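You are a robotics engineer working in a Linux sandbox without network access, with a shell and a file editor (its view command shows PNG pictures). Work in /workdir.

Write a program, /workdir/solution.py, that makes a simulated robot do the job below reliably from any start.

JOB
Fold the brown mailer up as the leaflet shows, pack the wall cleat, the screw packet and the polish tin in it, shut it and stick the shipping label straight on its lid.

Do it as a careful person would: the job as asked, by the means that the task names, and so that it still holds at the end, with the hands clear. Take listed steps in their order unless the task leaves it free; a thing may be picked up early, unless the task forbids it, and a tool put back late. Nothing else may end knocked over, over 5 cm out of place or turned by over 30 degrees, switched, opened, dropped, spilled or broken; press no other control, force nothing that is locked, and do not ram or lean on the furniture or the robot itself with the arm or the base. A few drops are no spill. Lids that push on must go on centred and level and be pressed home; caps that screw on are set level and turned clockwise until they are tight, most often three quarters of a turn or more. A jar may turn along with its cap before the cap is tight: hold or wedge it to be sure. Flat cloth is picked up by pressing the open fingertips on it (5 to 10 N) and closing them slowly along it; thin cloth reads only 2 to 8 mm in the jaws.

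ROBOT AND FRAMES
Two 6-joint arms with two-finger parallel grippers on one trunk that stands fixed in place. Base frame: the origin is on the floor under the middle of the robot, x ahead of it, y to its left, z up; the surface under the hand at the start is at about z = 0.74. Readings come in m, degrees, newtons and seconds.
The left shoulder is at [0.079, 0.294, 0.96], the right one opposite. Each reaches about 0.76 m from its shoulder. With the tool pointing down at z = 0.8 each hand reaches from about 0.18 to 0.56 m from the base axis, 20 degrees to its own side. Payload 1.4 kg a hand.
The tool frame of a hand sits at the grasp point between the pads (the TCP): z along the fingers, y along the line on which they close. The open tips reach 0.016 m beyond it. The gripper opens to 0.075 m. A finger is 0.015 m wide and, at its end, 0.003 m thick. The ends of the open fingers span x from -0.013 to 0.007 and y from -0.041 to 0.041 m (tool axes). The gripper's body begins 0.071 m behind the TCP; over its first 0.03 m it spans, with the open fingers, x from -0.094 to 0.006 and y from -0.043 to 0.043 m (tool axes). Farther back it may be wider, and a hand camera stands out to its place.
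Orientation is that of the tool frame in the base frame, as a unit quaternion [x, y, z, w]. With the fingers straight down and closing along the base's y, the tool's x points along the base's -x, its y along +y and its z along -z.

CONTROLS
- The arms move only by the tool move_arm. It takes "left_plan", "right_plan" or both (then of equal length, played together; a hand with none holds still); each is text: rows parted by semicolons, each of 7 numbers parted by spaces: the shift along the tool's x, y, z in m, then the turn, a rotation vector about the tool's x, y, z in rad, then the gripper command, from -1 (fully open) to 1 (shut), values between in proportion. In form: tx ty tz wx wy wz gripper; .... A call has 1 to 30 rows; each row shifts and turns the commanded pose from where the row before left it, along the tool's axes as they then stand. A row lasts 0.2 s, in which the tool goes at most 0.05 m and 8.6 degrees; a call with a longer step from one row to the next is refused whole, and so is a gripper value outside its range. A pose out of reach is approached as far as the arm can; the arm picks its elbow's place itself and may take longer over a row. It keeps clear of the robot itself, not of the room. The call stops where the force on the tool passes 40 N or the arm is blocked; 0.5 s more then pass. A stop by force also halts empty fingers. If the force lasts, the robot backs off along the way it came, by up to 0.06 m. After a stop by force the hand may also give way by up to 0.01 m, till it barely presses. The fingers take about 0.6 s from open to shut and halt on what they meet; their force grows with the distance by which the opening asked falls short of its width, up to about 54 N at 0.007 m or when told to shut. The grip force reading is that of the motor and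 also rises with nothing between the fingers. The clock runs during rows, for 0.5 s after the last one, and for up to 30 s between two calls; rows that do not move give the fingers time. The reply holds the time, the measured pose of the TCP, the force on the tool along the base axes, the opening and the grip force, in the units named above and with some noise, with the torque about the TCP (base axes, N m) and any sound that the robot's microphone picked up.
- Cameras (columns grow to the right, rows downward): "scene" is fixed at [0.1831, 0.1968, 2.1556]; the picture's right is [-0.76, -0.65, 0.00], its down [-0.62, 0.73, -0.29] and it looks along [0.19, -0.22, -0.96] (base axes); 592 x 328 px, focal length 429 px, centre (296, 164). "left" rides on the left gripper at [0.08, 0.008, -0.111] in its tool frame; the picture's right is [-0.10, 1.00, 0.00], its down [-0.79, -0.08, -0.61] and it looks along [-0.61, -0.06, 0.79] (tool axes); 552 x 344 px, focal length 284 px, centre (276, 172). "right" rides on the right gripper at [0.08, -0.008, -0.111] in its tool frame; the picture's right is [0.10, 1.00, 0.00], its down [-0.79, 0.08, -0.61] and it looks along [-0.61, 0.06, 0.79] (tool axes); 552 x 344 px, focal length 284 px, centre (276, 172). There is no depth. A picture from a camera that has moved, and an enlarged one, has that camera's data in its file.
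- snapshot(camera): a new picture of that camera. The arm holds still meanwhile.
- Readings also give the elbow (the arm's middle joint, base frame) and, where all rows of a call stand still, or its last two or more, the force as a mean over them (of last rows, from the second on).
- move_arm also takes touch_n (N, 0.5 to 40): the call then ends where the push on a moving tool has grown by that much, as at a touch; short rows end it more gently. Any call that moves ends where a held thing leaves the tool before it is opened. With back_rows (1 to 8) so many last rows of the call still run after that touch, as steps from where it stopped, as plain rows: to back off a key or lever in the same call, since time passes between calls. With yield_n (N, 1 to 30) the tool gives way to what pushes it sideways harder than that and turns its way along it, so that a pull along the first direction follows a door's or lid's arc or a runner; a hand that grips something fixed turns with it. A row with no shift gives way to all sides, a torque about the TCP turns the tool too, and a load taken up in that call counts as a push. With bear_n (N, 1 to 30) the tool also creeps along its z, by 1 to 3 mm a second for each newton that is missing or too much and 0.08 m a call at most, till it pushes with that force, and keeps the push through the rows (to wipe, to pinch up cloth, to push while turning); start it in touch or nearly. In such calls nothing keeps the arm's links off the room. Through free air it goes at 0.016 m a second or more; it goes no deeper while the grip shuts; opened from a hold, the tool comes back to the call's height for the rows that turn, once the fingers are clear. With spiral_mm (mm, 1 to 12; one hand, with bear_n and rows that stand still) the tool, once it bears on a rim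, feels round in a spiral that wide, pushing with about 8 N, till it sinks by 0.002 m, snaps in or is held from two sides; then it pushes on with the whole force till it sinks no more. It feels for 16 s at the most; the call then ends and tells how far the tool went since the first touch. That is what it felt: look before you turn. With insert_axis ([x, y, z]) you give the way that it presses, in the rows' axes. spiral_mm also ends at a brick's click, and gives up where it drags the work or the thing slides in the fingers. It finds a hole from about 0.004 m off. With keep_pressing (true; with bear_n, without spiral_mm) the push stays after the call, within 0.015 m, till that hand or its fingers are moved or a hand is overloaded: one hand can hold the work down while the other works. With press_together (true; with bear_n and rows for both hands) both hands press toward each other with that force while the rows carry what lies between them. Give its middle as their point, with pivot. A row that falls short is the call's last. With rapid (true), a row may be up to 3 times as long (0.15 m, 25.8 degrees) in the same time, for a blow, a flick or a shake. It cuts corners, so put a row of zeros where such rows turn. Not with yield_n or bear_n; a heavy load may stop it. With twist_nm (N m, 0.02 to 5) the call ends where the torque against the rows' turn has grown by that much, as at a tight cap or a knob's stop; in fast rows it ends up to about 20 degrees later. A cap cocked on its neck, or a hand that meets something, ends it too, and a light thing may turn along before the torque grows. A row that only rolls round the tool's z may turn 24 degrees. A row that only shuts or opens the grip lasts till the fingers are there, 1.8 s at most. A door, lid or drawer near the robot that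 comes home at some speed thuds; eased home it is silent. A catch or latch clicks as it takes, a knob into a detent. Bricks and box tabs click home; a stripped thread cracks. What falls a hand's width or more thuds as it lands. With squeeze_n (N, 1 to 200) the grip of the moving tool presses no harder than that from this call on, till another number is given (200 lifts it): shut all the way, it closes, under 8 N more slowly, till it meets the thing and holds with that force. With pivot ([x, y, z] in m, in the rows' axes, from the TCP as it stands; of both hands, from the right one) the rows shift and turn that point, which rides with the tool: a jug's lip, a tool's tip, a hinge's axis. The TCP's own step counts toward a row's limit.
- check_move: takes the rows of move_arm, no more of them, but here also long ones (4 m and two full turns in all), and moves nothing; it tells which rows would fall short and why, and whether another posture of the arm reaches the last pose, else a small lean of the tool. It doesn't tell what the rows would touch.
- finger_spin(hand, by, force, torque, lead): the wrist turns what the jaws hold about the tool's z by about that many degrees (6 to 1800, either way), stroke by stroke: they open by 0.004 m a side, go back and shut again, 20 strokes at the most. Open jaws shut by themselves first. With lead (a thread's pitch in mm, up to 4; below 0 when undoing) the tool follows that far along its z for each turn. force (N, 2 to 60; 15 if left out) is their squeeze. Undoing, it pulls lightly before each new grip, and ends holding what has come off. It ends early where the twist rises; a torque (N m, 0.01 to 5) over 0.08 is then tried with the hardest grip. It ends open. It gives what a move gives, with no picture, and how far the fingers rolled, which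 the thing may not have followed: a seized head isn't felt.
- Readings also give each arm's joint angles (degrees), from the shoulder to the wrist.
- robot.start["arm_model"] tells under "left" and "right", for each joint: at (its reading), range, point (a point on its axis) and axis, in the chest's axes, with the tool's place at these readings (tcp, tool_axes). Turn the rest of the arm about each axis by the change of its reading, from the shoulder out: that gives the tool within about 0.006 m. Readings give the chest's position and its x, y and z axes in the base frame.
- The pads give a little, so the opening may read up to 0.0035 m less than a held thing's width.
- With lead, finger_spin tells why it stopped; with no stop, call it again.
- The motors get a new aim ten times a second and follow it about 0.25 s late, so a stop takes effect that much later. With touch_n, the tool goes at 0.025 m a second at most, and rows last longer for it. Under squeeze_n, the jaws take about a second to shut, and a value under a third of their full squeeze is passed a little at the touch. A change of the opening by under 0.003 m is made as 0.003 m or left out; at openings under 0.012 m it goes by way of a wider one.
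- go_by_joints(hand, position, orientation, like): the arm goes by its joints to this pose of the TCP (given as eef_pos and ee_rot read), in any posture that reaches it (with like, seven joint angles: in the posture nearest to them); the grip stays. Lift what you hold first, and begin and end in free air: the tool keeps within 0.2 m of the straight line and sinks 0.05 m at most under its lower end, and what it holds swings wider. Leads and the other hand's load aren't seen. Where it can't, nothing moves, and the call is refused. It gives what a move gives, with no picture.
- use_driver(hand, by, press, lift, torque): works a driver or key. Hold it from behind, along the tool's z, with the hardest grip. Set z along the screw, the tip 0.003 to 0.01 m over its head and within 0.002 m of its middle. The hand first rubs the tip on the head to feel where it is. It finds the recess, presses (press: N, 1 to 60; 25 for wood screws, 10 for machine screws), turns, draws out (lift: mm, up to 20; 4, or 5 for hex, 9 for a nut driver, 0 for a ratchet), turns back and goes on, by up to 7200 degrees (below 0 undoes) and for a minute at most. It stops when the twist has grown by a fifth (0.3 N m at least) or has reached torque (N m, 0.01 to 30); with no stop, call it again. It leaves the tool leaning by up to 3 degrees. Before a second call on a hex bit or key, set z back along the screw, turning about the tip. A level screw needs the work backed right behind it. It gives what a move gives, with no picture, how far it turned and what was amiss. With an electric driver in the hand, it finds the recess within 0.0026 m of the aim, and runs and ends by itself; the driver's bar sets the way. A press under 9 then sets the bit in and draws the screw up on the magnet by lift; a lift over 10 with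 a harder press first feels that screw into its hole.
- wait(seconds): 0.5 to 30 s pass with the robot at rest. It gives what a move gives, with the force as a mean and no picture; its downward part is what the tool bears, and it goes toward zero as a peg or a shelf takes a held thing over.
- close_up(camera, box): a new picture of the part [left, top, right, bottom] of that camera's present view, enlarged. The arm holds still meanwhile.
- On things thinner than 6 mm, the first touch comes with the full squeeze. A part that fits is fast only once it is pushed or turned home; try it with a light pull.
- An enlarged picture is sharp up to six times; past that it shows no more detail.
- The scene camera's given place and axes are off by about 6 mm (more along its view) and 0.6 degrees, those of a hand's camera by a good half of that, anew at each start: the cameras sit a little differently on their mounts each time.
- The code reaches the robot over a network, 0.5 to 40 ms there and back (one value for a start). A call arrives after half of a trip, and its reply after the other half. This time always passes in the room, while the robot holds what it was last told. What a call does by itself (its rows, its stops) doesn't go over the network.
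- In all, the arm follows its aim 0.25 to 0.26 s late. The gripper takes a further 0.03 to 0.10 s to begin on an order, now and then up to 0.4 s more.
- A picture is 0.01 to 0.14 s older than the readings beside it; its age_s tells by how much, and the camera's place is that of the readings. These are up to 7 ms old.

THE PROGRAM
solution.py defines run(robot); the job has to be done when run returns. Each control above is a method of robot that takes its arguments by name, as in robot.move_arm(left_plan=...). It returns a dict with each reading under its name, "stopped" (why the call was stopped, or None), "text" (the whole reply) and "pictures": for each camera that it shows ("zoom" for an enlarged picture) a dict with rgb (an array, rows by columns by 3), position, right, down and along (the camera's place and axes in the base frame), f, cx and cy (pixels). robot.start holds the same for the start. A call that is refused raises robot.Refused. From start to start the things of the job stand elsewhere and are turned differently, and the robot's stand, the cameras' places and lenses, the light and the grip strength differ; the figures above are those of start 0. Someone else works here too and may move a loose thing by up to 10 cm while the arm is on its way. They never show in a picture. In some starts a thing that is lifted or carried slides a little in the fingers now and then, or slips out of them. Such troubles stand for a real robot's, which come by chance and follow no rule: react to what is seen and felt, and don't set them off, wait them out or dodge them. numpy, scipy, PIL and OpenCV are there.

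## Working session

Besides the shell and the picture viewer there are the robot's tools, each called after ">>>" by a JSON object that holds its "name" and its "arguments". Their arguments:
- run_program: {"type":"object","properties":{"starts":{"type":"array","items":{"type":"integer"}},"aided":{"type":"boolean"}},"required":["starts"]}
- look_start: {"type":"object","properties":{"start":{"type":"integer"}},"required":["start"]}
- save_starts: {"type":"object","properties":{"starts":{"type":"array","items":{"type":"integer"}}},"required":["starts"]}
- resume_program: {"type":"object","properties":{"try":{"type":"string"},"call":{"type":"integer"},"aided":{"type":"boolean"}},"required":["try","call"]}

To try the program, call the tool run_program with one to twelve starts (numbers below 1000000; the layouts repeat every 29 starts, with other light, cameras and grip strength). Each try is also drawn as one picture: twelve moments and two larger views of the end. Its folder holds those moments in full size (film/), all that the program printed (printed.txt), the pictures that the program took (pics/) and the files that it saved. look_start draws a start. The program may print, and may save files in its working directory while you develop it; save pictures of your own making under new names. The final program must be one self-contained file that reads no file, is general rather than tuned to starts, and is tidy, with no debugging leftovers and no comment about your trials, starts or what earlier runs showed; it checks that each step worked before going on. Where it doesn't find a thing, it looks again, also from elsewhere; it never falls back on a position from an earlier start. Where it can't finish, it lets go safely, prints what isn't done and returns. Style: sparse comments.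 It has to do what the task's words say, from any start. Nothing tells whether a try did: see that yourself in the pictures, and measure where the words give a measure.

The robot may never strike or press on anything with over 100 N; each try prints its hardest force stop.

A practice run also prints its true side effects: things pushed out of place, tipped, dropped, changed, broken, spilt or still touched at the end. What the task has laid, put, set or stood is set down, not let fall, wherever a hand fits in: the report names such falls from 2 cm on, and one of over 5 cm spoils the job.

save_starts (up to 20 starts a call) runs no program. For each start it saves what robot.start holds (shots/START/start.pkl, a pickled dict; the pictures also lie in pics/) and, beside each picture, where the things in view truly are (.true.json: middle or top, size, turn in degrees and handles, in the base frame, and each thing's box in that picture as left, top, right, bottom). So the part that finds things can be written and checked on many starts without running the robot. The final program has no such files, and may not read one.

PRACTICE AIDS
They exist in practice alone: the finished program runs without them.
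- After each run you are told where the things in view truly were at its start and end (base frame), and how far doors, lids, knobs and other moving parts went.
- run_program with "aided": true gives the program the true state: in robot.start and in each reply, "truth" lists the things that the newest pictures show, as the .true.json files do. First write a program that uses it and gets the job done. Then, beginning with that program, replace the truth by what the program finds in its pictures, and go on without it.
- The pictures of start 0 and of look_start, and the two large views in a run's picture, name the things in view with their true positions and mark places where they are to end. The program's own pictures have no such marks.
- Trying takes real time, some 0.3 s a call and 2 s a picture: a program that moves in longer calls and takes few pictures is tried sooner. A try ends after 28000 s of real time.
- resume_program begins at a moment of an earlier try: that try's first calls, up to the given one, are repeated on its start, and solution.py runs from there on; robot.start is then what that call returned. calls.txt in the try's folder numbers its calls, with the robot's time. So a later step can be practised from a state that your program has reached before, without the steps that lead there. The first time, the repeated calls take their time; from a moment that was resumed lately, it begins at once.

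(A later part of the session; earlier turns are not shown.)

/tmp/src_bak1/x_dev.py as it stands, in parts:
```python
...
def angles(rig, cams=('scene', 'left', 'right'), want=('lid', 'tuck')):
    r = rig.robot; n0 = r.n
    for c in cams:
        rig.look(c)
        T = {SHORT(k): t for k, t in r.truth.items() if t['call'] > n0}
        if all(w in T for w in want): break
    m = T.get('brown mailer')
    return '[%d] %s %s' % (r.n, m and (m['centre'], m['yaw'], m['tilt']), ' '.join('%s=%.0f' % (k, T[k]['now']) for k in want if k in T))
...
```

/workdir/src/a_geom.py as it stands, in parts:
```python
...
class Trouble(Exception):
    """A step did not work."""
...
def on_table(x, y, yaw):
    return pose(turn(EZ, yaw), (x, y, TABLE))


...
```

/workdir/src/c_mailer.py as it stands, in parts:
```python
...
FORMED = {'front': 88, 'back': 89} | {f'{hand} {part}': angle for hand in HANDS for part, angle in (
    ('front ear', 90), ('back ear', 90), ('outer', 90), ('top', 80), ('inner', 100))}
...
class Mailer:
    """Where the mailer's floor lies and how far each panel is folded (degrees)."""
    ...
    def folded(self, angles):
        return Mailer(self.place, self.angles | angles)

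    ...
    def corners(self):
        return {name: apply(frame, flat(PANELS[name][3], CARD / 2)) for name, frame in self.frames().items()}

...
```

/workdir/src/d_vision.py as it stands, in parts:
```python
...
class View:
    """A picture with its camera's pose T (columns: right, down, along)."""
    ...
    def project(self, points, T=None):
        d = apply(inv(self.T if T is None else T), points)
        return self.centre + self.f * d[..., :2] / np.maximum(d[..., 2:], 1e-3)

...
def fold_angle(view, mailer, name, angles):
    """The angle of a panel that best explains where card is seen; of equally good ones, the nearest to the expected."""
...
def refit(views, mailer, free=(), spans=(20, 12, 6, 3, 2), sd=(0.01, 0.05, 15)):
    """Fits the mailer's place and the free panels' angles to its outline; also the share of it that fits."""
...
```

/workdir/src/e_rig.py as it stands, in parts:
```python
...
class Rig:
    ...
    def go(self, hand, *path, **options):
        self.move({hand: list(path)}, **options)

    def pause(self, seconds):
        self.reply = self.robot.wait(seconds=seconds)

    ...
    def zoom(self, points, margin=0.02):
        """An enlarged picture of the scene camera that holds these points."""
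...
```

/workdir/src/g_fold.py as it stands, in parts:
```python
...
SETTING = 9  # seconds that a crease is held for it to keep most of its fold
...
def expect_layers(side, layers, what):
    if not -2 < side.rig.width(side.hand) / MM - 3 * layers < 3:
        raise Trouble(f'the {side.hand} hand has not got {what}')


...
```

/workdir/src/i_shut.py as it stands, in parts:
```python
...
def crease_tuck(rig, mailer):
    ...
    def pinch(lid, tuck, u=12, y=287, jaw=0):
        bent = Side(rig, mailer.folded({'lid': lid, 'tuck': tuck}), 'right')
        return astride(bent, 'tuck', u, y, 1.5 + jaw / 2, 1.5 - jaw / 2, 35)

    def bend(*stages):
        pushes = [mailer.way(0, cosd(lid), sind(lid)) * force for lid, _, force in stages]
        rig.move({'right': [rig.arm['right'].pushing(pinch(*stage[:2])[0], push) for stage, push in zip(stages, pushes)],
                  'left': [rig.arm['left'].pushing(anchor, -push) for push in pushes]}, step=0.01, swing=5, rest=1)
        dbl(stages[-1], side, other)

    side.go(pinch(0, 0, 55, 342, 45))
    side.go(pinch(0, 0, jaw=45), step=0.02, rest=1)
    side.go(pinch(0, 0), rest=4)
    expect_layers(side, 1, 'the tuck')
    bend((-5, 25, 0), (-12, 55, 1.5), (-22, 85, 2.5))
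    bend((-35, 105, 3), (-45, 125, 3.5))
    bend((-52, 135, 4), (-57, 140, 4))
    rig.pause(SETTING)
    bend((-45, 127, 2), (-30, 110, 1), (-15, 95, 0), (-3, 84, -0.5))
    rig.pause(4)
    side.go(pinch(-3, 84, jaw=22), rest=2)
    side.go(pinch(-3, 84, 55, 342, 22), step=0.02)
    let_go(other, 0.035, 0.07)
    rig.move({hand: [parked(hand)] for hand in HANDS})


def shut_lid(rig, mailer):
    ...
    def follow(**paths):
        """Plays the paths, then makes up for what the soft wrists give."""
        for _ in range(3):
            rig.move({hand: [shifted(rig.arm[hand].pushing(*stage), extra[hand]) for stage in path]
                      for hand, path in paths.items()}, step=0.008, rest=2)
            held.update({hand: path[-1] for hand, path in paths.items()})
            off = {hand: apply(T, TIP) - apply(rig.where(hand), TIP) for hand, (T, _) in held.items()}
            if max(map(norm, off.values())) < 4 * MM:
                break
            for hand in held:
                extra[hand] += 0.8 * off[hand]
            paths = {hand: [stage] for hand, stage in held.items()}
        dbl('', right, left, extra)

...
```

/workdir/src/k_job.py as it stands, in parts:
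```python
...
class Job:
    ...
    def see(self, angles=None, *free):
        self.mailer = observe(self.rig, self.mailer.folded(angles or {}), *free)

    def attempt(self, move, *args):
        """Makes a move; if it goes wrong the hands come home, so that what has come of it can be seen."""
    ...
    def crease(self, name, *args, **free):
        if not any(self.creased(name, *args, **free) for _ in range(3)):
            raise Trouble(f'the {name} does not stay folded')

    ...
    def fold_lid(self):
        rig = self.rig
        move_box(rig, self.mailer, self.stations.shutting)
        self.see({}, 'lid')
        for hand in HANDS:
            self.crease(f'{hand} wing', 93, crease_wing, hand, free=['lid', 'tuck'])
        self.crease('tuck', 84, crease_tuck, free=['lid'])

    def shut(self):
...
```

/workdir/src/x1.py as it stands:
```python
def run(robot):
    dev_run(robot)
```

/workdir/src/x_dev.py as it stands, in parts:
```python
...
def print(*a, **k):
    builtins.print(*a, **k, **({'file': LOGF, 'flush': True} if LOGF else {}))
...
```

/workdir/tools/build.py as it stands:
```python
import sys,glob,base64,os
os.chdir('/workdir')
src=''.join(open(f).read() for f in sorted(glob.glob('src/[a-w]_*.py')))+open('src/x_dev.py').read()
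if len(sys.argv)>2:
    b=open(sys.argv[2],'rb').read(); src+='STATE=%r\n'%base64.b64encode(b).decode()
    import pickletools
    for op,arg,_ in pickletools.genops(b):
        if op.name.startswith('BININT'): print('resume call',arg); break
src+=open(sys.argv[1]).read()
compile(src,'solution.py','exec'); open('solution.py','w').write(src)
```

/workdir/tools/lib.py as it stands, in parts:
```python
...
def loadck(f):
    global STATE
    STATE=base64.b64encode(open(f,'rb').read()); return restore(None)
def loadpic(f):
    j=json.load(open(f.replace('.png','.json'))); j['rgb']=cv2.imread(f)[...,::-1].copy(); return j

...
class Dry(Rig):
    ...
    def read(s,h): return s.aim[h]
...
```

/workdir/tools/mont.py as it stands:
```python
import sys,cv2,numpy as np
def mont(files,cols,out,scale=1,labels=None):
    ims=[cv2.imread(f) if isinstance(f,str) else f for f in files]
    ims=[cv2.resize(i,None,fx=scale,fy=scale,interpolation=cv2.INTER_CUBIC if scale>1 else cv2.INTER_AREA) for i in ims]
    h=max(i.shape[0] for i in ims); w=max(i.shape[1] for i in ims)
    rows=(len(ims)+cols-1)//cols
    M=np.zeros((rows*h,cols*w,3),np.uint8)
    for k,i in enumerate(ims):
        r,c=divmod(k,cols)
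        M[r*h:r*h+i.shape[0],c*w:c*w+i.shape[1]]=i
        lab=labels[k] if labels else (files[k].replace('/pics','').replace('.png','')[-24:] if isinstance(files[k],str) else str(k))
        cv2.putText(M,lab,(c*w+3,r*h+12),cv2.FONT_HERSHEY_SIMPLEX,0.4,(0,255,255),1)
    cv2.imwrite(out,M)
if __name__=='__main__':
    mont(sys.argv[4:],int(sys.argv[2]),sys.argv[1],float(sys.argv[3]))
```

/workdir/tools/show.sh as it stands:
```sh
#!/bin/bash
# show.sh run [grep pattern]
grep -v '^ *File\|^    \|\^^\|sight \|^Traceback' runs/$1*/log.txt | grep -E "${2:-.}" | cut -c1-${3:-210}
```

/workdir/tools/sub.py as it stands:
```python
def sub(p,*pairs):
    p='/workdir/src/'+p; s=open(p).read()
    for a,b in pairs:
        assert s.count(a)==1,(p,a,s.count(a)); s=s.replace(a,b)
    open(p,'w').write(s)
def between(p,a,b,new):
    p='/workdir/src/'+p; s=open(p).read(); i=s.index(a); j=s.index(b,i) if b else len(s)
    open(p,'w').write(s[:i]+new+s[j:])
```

>>> {"name": "resume_program", "arguments": {"try": "077_start5", "call": 250, "aided": true}}

```text
start 5: the program ran to its end; ended at 924 s after 242 calls; force stops 0; side effects: none; picture: runs/078_start5/film.png
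truly, at the start (base frame, m): brown mailer middle [0.538, -0.093, 0.741], turned 80.0 degrees; wall cleat middle [0.316, 0.247, 0.748], turned -172.0 degrees; brown mailer inside top [0.534, -0.092, 0.743], turned 80.0 degrees; screw packet middle [0.583, 0.277, 0.748], turned -8.0 degrees; polish tin middle [0.479, 0.386, 0.748], turned 123.0 degrees; shipping label middle [0.335, -0.348, 0.815], turned -122.0 degrees; brown mailer right lid wing middle [0.363, 0.058, 0.741], turned to 0.0 degrees (shut 90.0, open 0.0); brown mailer tuck flap middle [0.249, -0.041, 0.741], turned to -0.0 degrees (shut 90.0, open 0.0); brown mailer lid middle [0.343, -0.058, 0.741], turned to 0.0 degrees (shut 90.0, open 0.0); brown mailer right back ear middle [0.464, 0.052, 0.741], turned to 0.0 degrees (shut 90.0, open 0.0); brown mailer left lid wing middle [0.321, -0.174, 0.741], turned to 0.0 degrees (shut 90.0, open 0.0); brown mailer back wall middle [0.439, -0.075, 0.741], turned to -0.0 degrees (shut 90.0, open 0.0); brown mailer right inner wall middle [0.576, 0.117, 0.741], turned to 0.0 degrees (shut 90.0, open 0.0); brown mailer left back ear middle [0.418, -0.203, 0.741], turned to 0.0 degrees (shut 90.0, open 0.0); brown mailer right wall top middle [0.569, 0.08, 0.741], turned to 0.0 degrees (shut 90.0, open 0.0); brown mailer right outer wall middle [0.562, 0.043, 0.741], turned to 0.0 degrees (shut 90.0, open 0.0)
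truly, at the end (base frame, m): brown mailer middle [0.379, 0.005, 0.741], turned -86.0 degrees; wall cleat middle [0.418, 0.003, 0.751], turned -179.0 degrees; brown mailer inside top [0.383, 0.006, 0.743], turned -86.0 degrees; screw packet middle [0.364, 0.046, 0.751], turned 4.0 degrees; polish tin middle [0.359, -0.034, 0.751], turned 125.0 degrees; shipping label middle [0.335, -0.348, 0.815], turned -122.0 degrees; label feeder middle [0.363, -0.365, 0.777], turned -122.0 degrees; brown mailer left wall top middle [0.373, 0.105, 0.811], turned to 80.1 degrees (shut 90.0, open 0.0); brown mailer right wall top middle [0.386, -0.094, 0.811], turned to 80.6 degrees (shut 90.0, open 0.0); brown mailer left lid wing middle [0.443, 0.101, 0.88], turned to 92.6 degrees (shut 90.0, open 0.0); brown mailer right lid wing middle [0.455, -0.08, 0.88], turned to 92.9 degrees (shut 90.0, open 0.0); brown mailer left outer wall middle [0.373, 0.109, 0.776], turned to 89.7 degrees (shut 90.0, open 0.0); brown mailer right outer wall middle [0.386, -0.098, 0.776], turned to 89.7 degrees (shut 90.0, open 0.0); brown mailer left inner wall middle [0.373, 0.102, 0.778], turned to 99.2 degrees (shut 90.0, open 0.0); brown mailer right inner wall middle [0.386, -0.091, 0.778], turned to 98.7 degrees (shut 90.0, open 0.0); brown mailer tuck flap middle [0.473, 0.012, 0.942], turned to 84.2 degrees (shut 90.0, open 0.0)
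truly, parts that move: brown mailer right lid wing turns from 90 (shut) to 0 (open) degrees: 0 at the start, 0 to 172 on the way, 92.9 at the end; brown mailer tuck flap turns from 90 (shut) to 0 (open) degrees: -0 at the start, -0.3 to 140.5 on the way, 84.2 at the end; brown mailer lid turns from 90 (shut) to 0 (open) degrees: 0 at the start, -55.3 to 1 on the way, -25.9 at the end; brown mailer right back ear turns from 90 (shut) to 0 (open) degrees: 0 at the start, 0 to 172 on the way, 89.6 at the end; brown mailer left lid wing turns from 90 (shut) to 0 (open) degrees: 0 at the start, 0 to 172 on the way, 92.6 at the end; brown mailer back wall turns from 90 (shut) to 0 (open) degrees: -0 at the start, -0 to 92 on the way, 90.4 at the end; brown mailer right inner wall turns from 90 (shut) to 0 (open) degrees: 0 at the start, -0.1 to 106.1 on the way, 98.7 at the end; brown mailer left back ear turns from 90 (shut) to 0 (open) degrees: 0 at the start, 0 to 172 on the way, 89.6 at the end
FAILED fold_lid 489 Trouble('the tuck does not stay folded')
```

```bash
cd /workdir && tools/show.sh 078_start5 | grep -v ' \(behind\|90\|150\|open\|free\|168\|228\|under\|out\) [lr] ' | cut -c1-190
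```

```text
[258] seen [372.3  -4. ] -89.3 0.82 back=47 | (374 3 -88 0) Rbe=90
[261]   held l [37.9 37.2  0.5] [-0.3  1.2 22.3] w0.0 
[263]   down r [  29.9 -114.     0.6] [ 0.1 -0.2  1.7] w60.1 
[265]   edge r [ 28.8 -99.6  18.3] [-5.2 -0.7 -6.2] w60.7 
[266]   lifted r [ 31.7 -71.8  65.1] [-5.5 -4.4 -1.6] w36.0 
[268]   swept r [ 35.7 -14.5  38.2] [-10.2  -2.1  12.8] w33.7 
[269]   set r [ 35.5 -14.   37.8] [-8.  -1.  10.9] w33.7 
[272] seen [378.2  -7.1] -86.5 0.72 front=83 | (380 0 -85 0) Lbe=89
[276]   held r [ 53.3 -55.9   2.2] [ 3.   0.7 18.5] w0.0 
[281]   shut l [ 70.4 -64.5  39.5] [ 2.  -1.6  3.2] w7.9 
[287] seen [378.8  -7.8] -87.1 0.74 Lfe=92 front=83 | (380 -1 -86 0) Lfe=90 Rbe=90
[290]   held l [ 53.1 -56.1   0.9] [ 1.8  0.1 15.7] w0.0 
[295]   shut r [ 74.5 -65.3  39.9] [2.9 0.7 0.6] w6.9 
[301] seen [379.1  -7.4] -86.7 0.68 Rfe=92 front=84 | (381 0 -85 0) Lbe=89 Lfe=90 Rfe=90
CK 4 301 t 563.6
[306] seen [382.1  -7. ] -85.3 0.80 back=88 | (384 0 -84 0) back=88 front=84 Lbe=89 Rbe=91 Rfe=90
[309]   tilted l [263.6  -8.8  10.3] [-0.7 -0.4  2.7] w0.0 
[315]   250 l [95.9 -9.6 29.2] [-4.9 -2.  15.9] w23.1 
[316]   shut l [ 96.5 -10.   29.7] [-6.   5.8 10.4] w16.5 
[318]   shut l [100.3 -10.5  30.9] [-2.2  1.9 -1.4] w8.6 
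  [320] HEARD heard: click, click
[320]   drag l [101.5  -7.7  17.2] [-3.6  2.  15.7] w9.2 
[321]   hold l [100.8  -7.3  18.5] [ 0.  -0.6  1.6] w8.6 
[326] seen [382.4  88.1] -90.4 0.70 back=89 front=86 | (382 95 -89 0) back=89 front=87 Lbe=90 Lfe=90 Linner=100 Louter=90 Ltop=80 Rfe=90
[329]   tilted r [263.   -7.9  12.5] [-0.7  0.2  2.5] w0.0 
[335]   250 r [93.4 -8.1 30.4] [-2.1  2.5 12. ] w23.4 
[336]   shut r [95.  -6.2 31.8] [-1.9 -1.7  5.6] w8.6 
  [338] HEARD heard: click, click
[338]   drag r [96.1 -3.6 21.9] [-3.  -1.2 15.7] w9.2 
[339]   hold r [95.  -2.3 25. ] [-3.7 -4.1  0.5] w8.6 
[347] seen [371.2 -36.6] -70.9 0.60 lid=1 | (373 -31 -70 0) front=89 Ltop=80 Rbe=90 Rfe=90 Rinner=99 Router=90 Rtop=80
CK 5 347 t 642.5
[350]    cleat 0.94 [319.6 397.1] 89 | [319. 403. 748.] -90.0
[350]   packet 0.96 [298.3 327.7] 89 | [298. 332. 748.] 91.0
[350]   sh tin 0.88 [478.  376.9] 97 | [479. 386. 748.] 123.0
[352]    cleat 0.92 [319.6 398.7] 89 | [319. 403. 748.] -90.0
[354] low [-2.3  0.3  1.3] [-1.   0.1  2.4]
[355] held 43.2
[361] down [-1.4 35.7 14. ] [-2.4  1.2  3.7] [ 2.3 -0.1 -2.2] 42.9
[366] seen [371.1 -36.4] -70.9 0.63 lid=1 | (374 -30 -70 0) front=89 Ltop=80 Rbe=90 Rfe=90 Rinner=99 Router=90 Rtop=80
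[367] in box wall cleat 1.14
[370]   packet 0.96 [298.2 329.3] 89 | [298. 332. 748.] 91.0
[370]   sh tin 0.88 [477.9 379.7] 128 | [479. 386. 748.] 123.0
[372]   packet 0.96 [298.1 328.1] 90 | [298. 332. 748.] 91.0
[374] low [-0.6 -0.5  1.5] [-1.   0.5  1.6]
[375] held 47.2
[381] down [-43.7 -13.9   6.2] [ 2.6 -1.9  4.1] [ 1.1 -0.8 -2.9] 47.2
[386] seen [371.1 -36.4] -70.9 0.63 lid=1 | (374 -30 -70 0) front=89 Ltop=80 Rbe=90 Rfe=90 Rinner=99 Router=90 Rtop=80
[387] in box screw packet 0.86
[390]   sh tin 0.87 [477.8 378.1] 85 | [479. 386. 748.] 123.0
[392]   sh tin 0.93 [482.  378.8] 82 | [479. 386. 748.] 123.0
[394] low [-3.   0.4  1.8] [-1.1  0.4  1.9]
[395] held 50.8
[401] down [ 37.4 -25.7   6.1] [-0.3 -0.9  3.4] [ 2.6 -0.9 -1.7] 50.8
[406] seen [371.  -36.4] -70.9 0.64 lid=1 | (374 -30 -70 0) front=89 Ltop=80 Rbe=90 Rfe=90 Rinner=99 Router=90 Rtop=80
[407] in box polish tin 0.93
CK 6 407 t 736.6
[415] seen [376.8   1.7] -88.8 0.64 lid=1 | (378 8 -87 0) Linner=99 Louter=90 Ltop=80 Rfe=90 Rinner=99 Router=90 Rtop=80
[418]   held r [ 53.   65.7 219.3] [ 1.5 -0.2  3.1] w2.0 
[423]   shut l [ 63.6  60.  139.7] [0.6 1.9 2.5] w5.9 
[430] seen [375.6  -0.2] -88.7 0.63 Lwing=93 lid=1 tuck=1 | (377 6 -87 0) Linner=99 Lwing=93 Louter=90 Ltop=80 Rfe=90 Rinner=99 Router=90 Rtop=80
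[433]   held l [ 54.6  64.3 217.2] [1.7 0.4 1.2] w2.0 
[438]   shut r [ 60.5  61.3 142.1] [-5.3 -1.6  0.2] w6.3 
[445] seen [374.9   1. ] -89.8 0.61 Rwing=93 lid=2 tuck=-1 | (376 7 -88 0) Linner=99 Lwing=93 Louter=90 Ltop=80 Rfe=90 Rinner=99 Rwing=93 Router=90 Rtop=80
[452]   -22 85 2.5 [  9.4  95.7 204.8] [-49.3 -68.7  45.4] 
[453]   -45 125 3.5 [ 12.5 135.9 167.4] [-48.9 -68.8  45.5] 
[454]   -57 140 4 [ 12.4 151.8 143.7] [-49.4 -68.1  45.7] 
[456]   -3 84 -0.50 [ 10.   53.3 205.8] [-48.9 -67.8  45.8] 
[463] seen [376.6  -0.6] -88.9 0.61 tuck=34 lid=-15 | (378 6 -88 0) Linner=99 Lwing=93 Louter=90 Ltop=80 Rfe=90 Rinner=99 Rwing=93 Router=90 Rtop=80
Looking again, as the right hand has not got the tuck
[476] seen [377.7  -0.7] -88.3 0.63 tuck=36 lid=-15 | (379 5 -87 0) Linner=99 Lwing=93 Louter=90 Ltop=80 Rfe=90 Rinner=99 Rwing=93 Router=90 Rtop=80
Looking again, as the right hand has not got the tuck
[489] seen [378.2  -0.8] -87.6 0.65 tuck=43 lid=-22 | (379 5 -86 0) Linner=99 Lwing=93 Louter=90 Ltop=80 Rfe=90 Rinner=99 Rwing=93 Router=90 Rtop=81
<run_path>.Trouble: the tuck does not stay folded
(379 5 -86 0) Linner=99 Lwing=93 Louter=90 Ltop=80 Rfe=90 Rinner=99 Rwing=93 Router=90 Rtop=81 tuck=84
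```

```bash
cd /workdir && ls runs/078_start5/pics/*zoom.png | tail -6; cat > /tmp/a.py <<'E'
exec(open('/workdir/tools/lib.py').read())
def overlay(v,m,col=(0,255,255)):
    im=np.ascontiguousarray(v.rgb.clip(0,255).astype(np.uint8)[...,::-1])
    for c in m.corners().values(): cv2.polylines(im,[np.round(v.project(c)*16).astype(np.int32)],True,col,1,cv2.LINE_AA,4)
    return im
rig,st=loadck('runs/078_start5/ck_6.pkl'); fs=sorted(glob.glob('runs/078_start5/pics/*zoom.png'))
v=View(loadpic(fs[-3]),rig.gain['scene']); v.T=rig.scene.T; print(rig.scene.T[:3,3])
m=Mailer(on_table(0.3766,-0.0006,-88.9),FORMED|{'left wing':93,'right wing':93,'lid':-5,'tuck':84})
ims=[cv2.imread(fs[-3]),overlay(v,m)]
s,sh=refit([v],m,('tuck','lid')); print(s.angles['tuck'],s.angles['lid'],sh, fold_angle(v,s,'tuck',np.arange(-10,130,5))); ims.append(overlay(v,s))
ims.append(overlay(v,m.folded({'lid':-15,'tuck':34})))
mont(ims,2,'v/a.png',1.3)
E
python3 /tmp/a.py
```

```text
runs/078_start5/pics/462_zoom.png
runs/078_start5/pics/477_zoom.png
runs/078_start5/pics/493_zoom.png
runs/078_start5/pics/512_zoom.png
runs/078_start5/pics/526_zoom.png
runs/078_start5/pics/540_zoom.png
[ 0.2 -0.2  1.8]
85.52569351938781 -14.997037101731651 0.6144 85
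```

View /workdir/v/a.png

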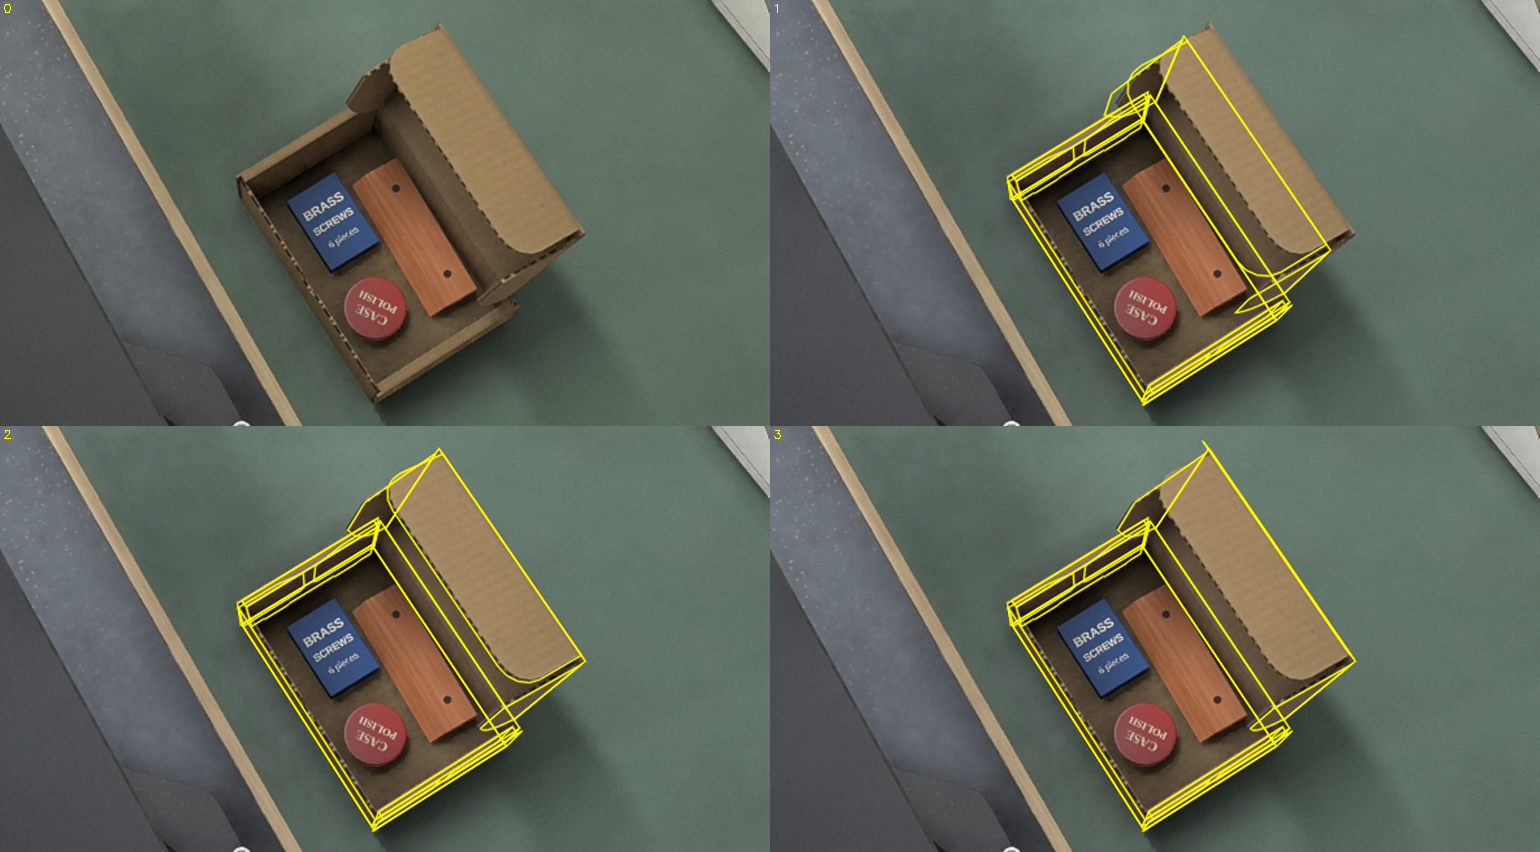

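```bash
cd /workdir && python3 - <<'E'
exec(open('tools/sub.py').read())
sub('k_job.py',("""        self.crease('tuck', 84, crease_tuck, free=['lid'])
""","""        for _ in range(3):
            if self.attempt(crease_tuck, self.mailer):
                return self.see({'lid': -12, 'tuck': 84}, 'lid')
            self.see({}, 'lid', 'tuck')
        raise Trouble('the tuck does not get folded')
"""))
sub('i_shut.py',("""    side.go(pinch(0, 0, 55, 342, 45))
    side.go(pinch(0, 0, jaw=45), step=0.02, rest=1)
    side.go(pinch(0, 0), rest=4)
""","""    start = mailer.angles['lid'], mailer.angles['tuck']
    side.go(pinch(*start, 55, 342, 45))
    side.go(pinch(*start, jaw=45), step=0.02, rest=1)
    side.go(pinch(*start), rest=4)
"""),("""    rig.pause(SETTING)
    bend((-45""","""    rig.pause(SETTING)
    expect_layers(side, 1, 'the tuck')
    bend((-45"""))
E
python3 tools/build.py src/x1.py runs/078_start5/ck_6.pkl
```

```text
resume call 407
```

>>> {"name": "resume_program", "arguments": {"try": "078_start5", "call": 407, "aided": true}}

```text
start 5: the program ran to its end; ended at 1012 s after 125 calls; force stops 0; side effects: none; picture: runs/079_start5/film.png
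truly, at the start (base frame, m): brown mailer middle [0.538, -0.093, 0.741], turned 80.0 degrees; wall cleat middle [0.316, 0.247, 0.748], turned -172.0 degrees; brown mailer inside top [0.534, -0.092, 0.743], turned 80.0 degrees; screw packet middle [0.583, 0.277, 0.748], turned -8.0 degrees; polish tin middle [0.479, 0.386, 0.748], turned 123.0 degrees; shipping label middle [0.335, -0.348, 0.815], turned -122.0 degrees; brown mailer right lid wing middle [0.363, 0.058, 0.741], turned to 0.0 degrees (shut 90.0, open 0.0); brown mailer tuck flap middle [0.249, -0.041, 0.741], turned to -0.0 degrees (shut 90.0, open 0.0); brown mailer lid middle [0.343, -0.058, 0.741], turned to 0.0 degrees (shut 90.0, open 0.0); brown mailer right back ear middle [0.464, 0.052, 0.741], turned to 0.0 degrees (shut 90.0, open 0.0); brown mailer left lid wing middle [0.321, -0.174, 0.741], turned to 0.0 degrees (shut 90.0, open 0.0); brown mailer back wall middle [0.439, -0.075, 0.741], turned to -0.0 degrees (shut 90.0, open 0.0); brown mailer right inner wall middle [0.576, 0.117, 0.741], turned to 0.0 degrees (shut 90.0, open 0.0); brown mailer left back ear middle [0.418, -0.203, 0.741], turned to 0.0 degrees (shut 90.0, open 0.0); brown mailer right wall top middle [0.569, 0.08, 0.741], turned to 0.0 degrees (shut 90.0, open 0.0); brown mailer right outer wall middle [0.562, 0.043, 0.741], turned to 0.0 degrees (shut 90.0, open 0.0)
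truly, at the end (base frame, m): brown mailer middle [0.379, 0.009, 0.741], turned -86.0 degrees; wall cleat middle [0.418, 0.006, 0.751], turned -179.0 degrees; brown mailer inside top [0.383, 0.01, 0.743], turned -86.0 degrees; screw packet middle [0.364, 0.05, 0.751], turned 4.0 degrees; polish tin middle [0.358, -0.03, 0.751], turned 124.0 degrees; shipping label middle [0.386, -0.007, 0.81], turned -86.0 degrees; label feeder middle [0.363, -0.365, 0.777], turned -122.0 degrees; brown mailer left wall top middle [0.373, 0.109, 0.811], turned to 80.2 degrees (shut 90.0, open 0.0); brown mailer right wall top middle [0.385, -0.091, 0.811], turned to 81.1 degrees (shut 90.0, open 0.0); brown mailer left front ear middle [0.336, 0.107, 0.775], turned to 89.6 degrees (shut 90.0, open 0.0); brown mailer right front ear middle [0.349, -0.093, 0.775], turned to 89.6 degrees (shut 90.0, open 0.0); brown mailer left outer wall middle [0.372, 0.113, 0.776], turned to 89.7 degrees (shut 90.0, open 0.0); brown mailer right outer wall middle [0.385, -0.094, 0.776], turned to 89.7 degrees (shut 90.0, open 0.0); brown mailer left inner wall middle [0.373, 0.106, 0.778], turned to 99.2 degrees (shut 90.0, open 0.0); brown mailer left lid wing middle [0.373, 0.1, 0.782], turned to 92.5 degrees (shut 90.0, open 0.0); brown mailer right inner wall middle [0.385, -0.087, 0.778], turned to 98.3 degrees (shut 90.0, open 0.0)
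truly, parts that move: brown mailer right lid wing turns from 90 (shut) to 0 (open) degrees: 0 at the start, 0 to 172 on the way, 92.9 at the end; brown mailer tuck flap turns from 90 (shut) to 0 (open) degrees: -0 at the start, -0.5 to 140.2 on the way, 88.6 at the end; brown mailer lid turns from 90 (shut) to 0 (open) degrees: 0 at the start, -54.5 to 91.1 on the way, 91.1 at the end; brown mailer right back ear turns from 90 (shut) to 0 (open) degrees: 0 at the start, 0 to 92.1 on the way, 89.6 at the end; brown mailer left lid wing turns from 90 (shut) to 0 (open) degrees: 0 at the start, 0 to 172 on the way, 92.5 at the end; brown mailer back wall turns from 90 (shut) to 0 (open) degrees: -0 at the start, -0 to 91.1 on the way, 91 at the end; brown mailer right inner wall turns from 90 (shut) to 0 (open) degrees: 0 at the start, 0 to 106.1 on the way, 98.3 at the end; brown mailer left back ear turns from 90 (shut) to 0 (open) degrees: 0 at the start, 0 to 90 on the way, 89.6 at the end
DONE 532
```

```bash
cd /workdir && tools/show.sh 079_start5 | sed -n '/CK 7/,$p' | cut -c1-200; ls runs/079_start5/pics | tail -4
```

```text
CK 7 463 t 864.2
[466]    [ -8.1 -70.6  47.7] [-12.    0.3 127.5] [ 0.3  0.7 -0.7] [3.8 0.3 1.1] 
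[468]    [ -0.6 -71.2 157. ] [-11.3   0.2 127.3] [ 0.3  0.7 -0.7] [3.8 0.3 1.1] 
[470]    [ -0.1 -45.8 112.9] [ -9.1   2.1 129.6] [-1.  -1.3 -4.8] [4.8 1.9 2.5] 
[471]    [  0.3 -52.8  91.5] [ -9.5  -9.4 113.9] [-1.  -1.3 -4.8] [4.8 1.9 2.5] 
[472]    [ -0.6 -64.1  81.9] [ -9.7 -17.   97.2] [-1.  -1.3 -4.8] [4.8 1.9 2.5] 
[476]    [ 317.8 -116.9  220.5] [-10.7 -20.9  70.4] [-1.  -1.3 -4.8] [4.8 1.9 2.5] 
[478] seen [376.3   2. ] -87.5 0.52 | (378 8 -86 0) Lfe=90 Linner=99 Lwing=92 Louter=90 Ltop=80 Rfe=90 Rinner=98 Router=90 Rtop=81
CK 8 478 t 913.0
[481] label 0.04 [ 335.6 -385.1] -36.5
[484] label 1.00 [ 325.2 -351.7] -123.1
[485] plan 90 0 45 45 0.00 [376.3   2. ] -87.5
[489] ready [  0.9 -37.   -8.4] [-1.6 -2.8  3.6] 31.0 None
[492] pinched [ -3.9 -28.3  13. ] [-1.2 -2.   1.8] 0.30 None
[498] in hand 0.90 [ 8.2 -4.3 -1.7] [-1.3 -0.1 -0.7]
[498] aim 19.2 [-8.5  2.2  0. ] [0.  0.  0.4]
[501] laid [-12.1 -22.7  13. ] [ 0.  -1.4  3.3] 0.30 None
[505] thumb [17.8 22.7  3.6] [-1.9  4.2 11.4]
[507] left [-12.8 -77.1  41.1] [ 1.  -0.1 -3.2] 8.6 None
[511] press [-32.9  28.1   0.5] [-2.4  2.1 14.9]
[513] press [-1.8 31.2  1.1] [ 0.4  0.4 15.3]
[515] press [28.6 31.5  1. ] [ 0.1  0.6 15.2]
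[517] press [25.1 -3.9 -0. ] [ 0.1 -0.1 15.4]
[519] press [-4.7 -3.3  0. ] [ 0.8 -1.  13.9]
[521] press [-34.6  -4.1  -0.2] [ 0.1 -0.5 13.3]
[523] press [-35.2 -40.5  -1.3] [ 1.1  0.1 12.3]
[525] press [ -3.1 -38.5  -0.7] [ 1.3 -0.7 10.9]
[527] press [ 27.1 -38.3  -0.7] [ 0.4 -0.2 12.2]
[531] seen [376.9   3.3] -88.0 0.55 | (379 9 -86 0) Lfe=90 Linner=99 Lwing=92 Louter=90 Ltop=80 Rfe=90 Rinner=98 Router=90 Rtop=81
[532] stuck 1.00 [-3.5  6.5  0. ] [0.  0.  1.2]
CK 9 532 t 1012.1
587_zoom.json
587_zoom.png
588_zoom.json
588_zoom.png
```

View /workdir/runs/079_start5/film.png

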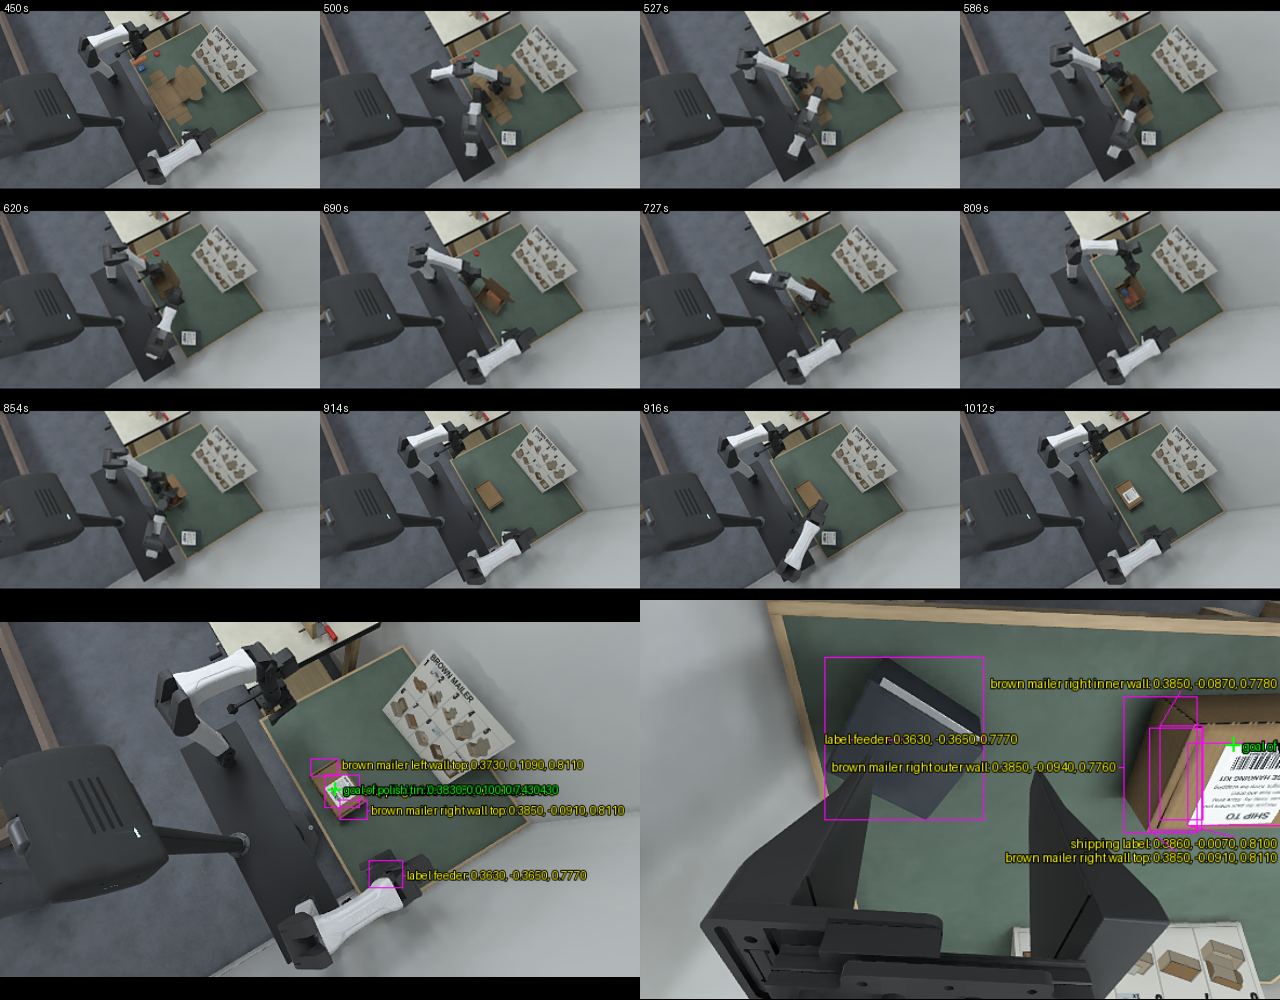

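```bash
cd /workdir && python3 tools/build.py src/x1.py
```

```text
(no output)
```

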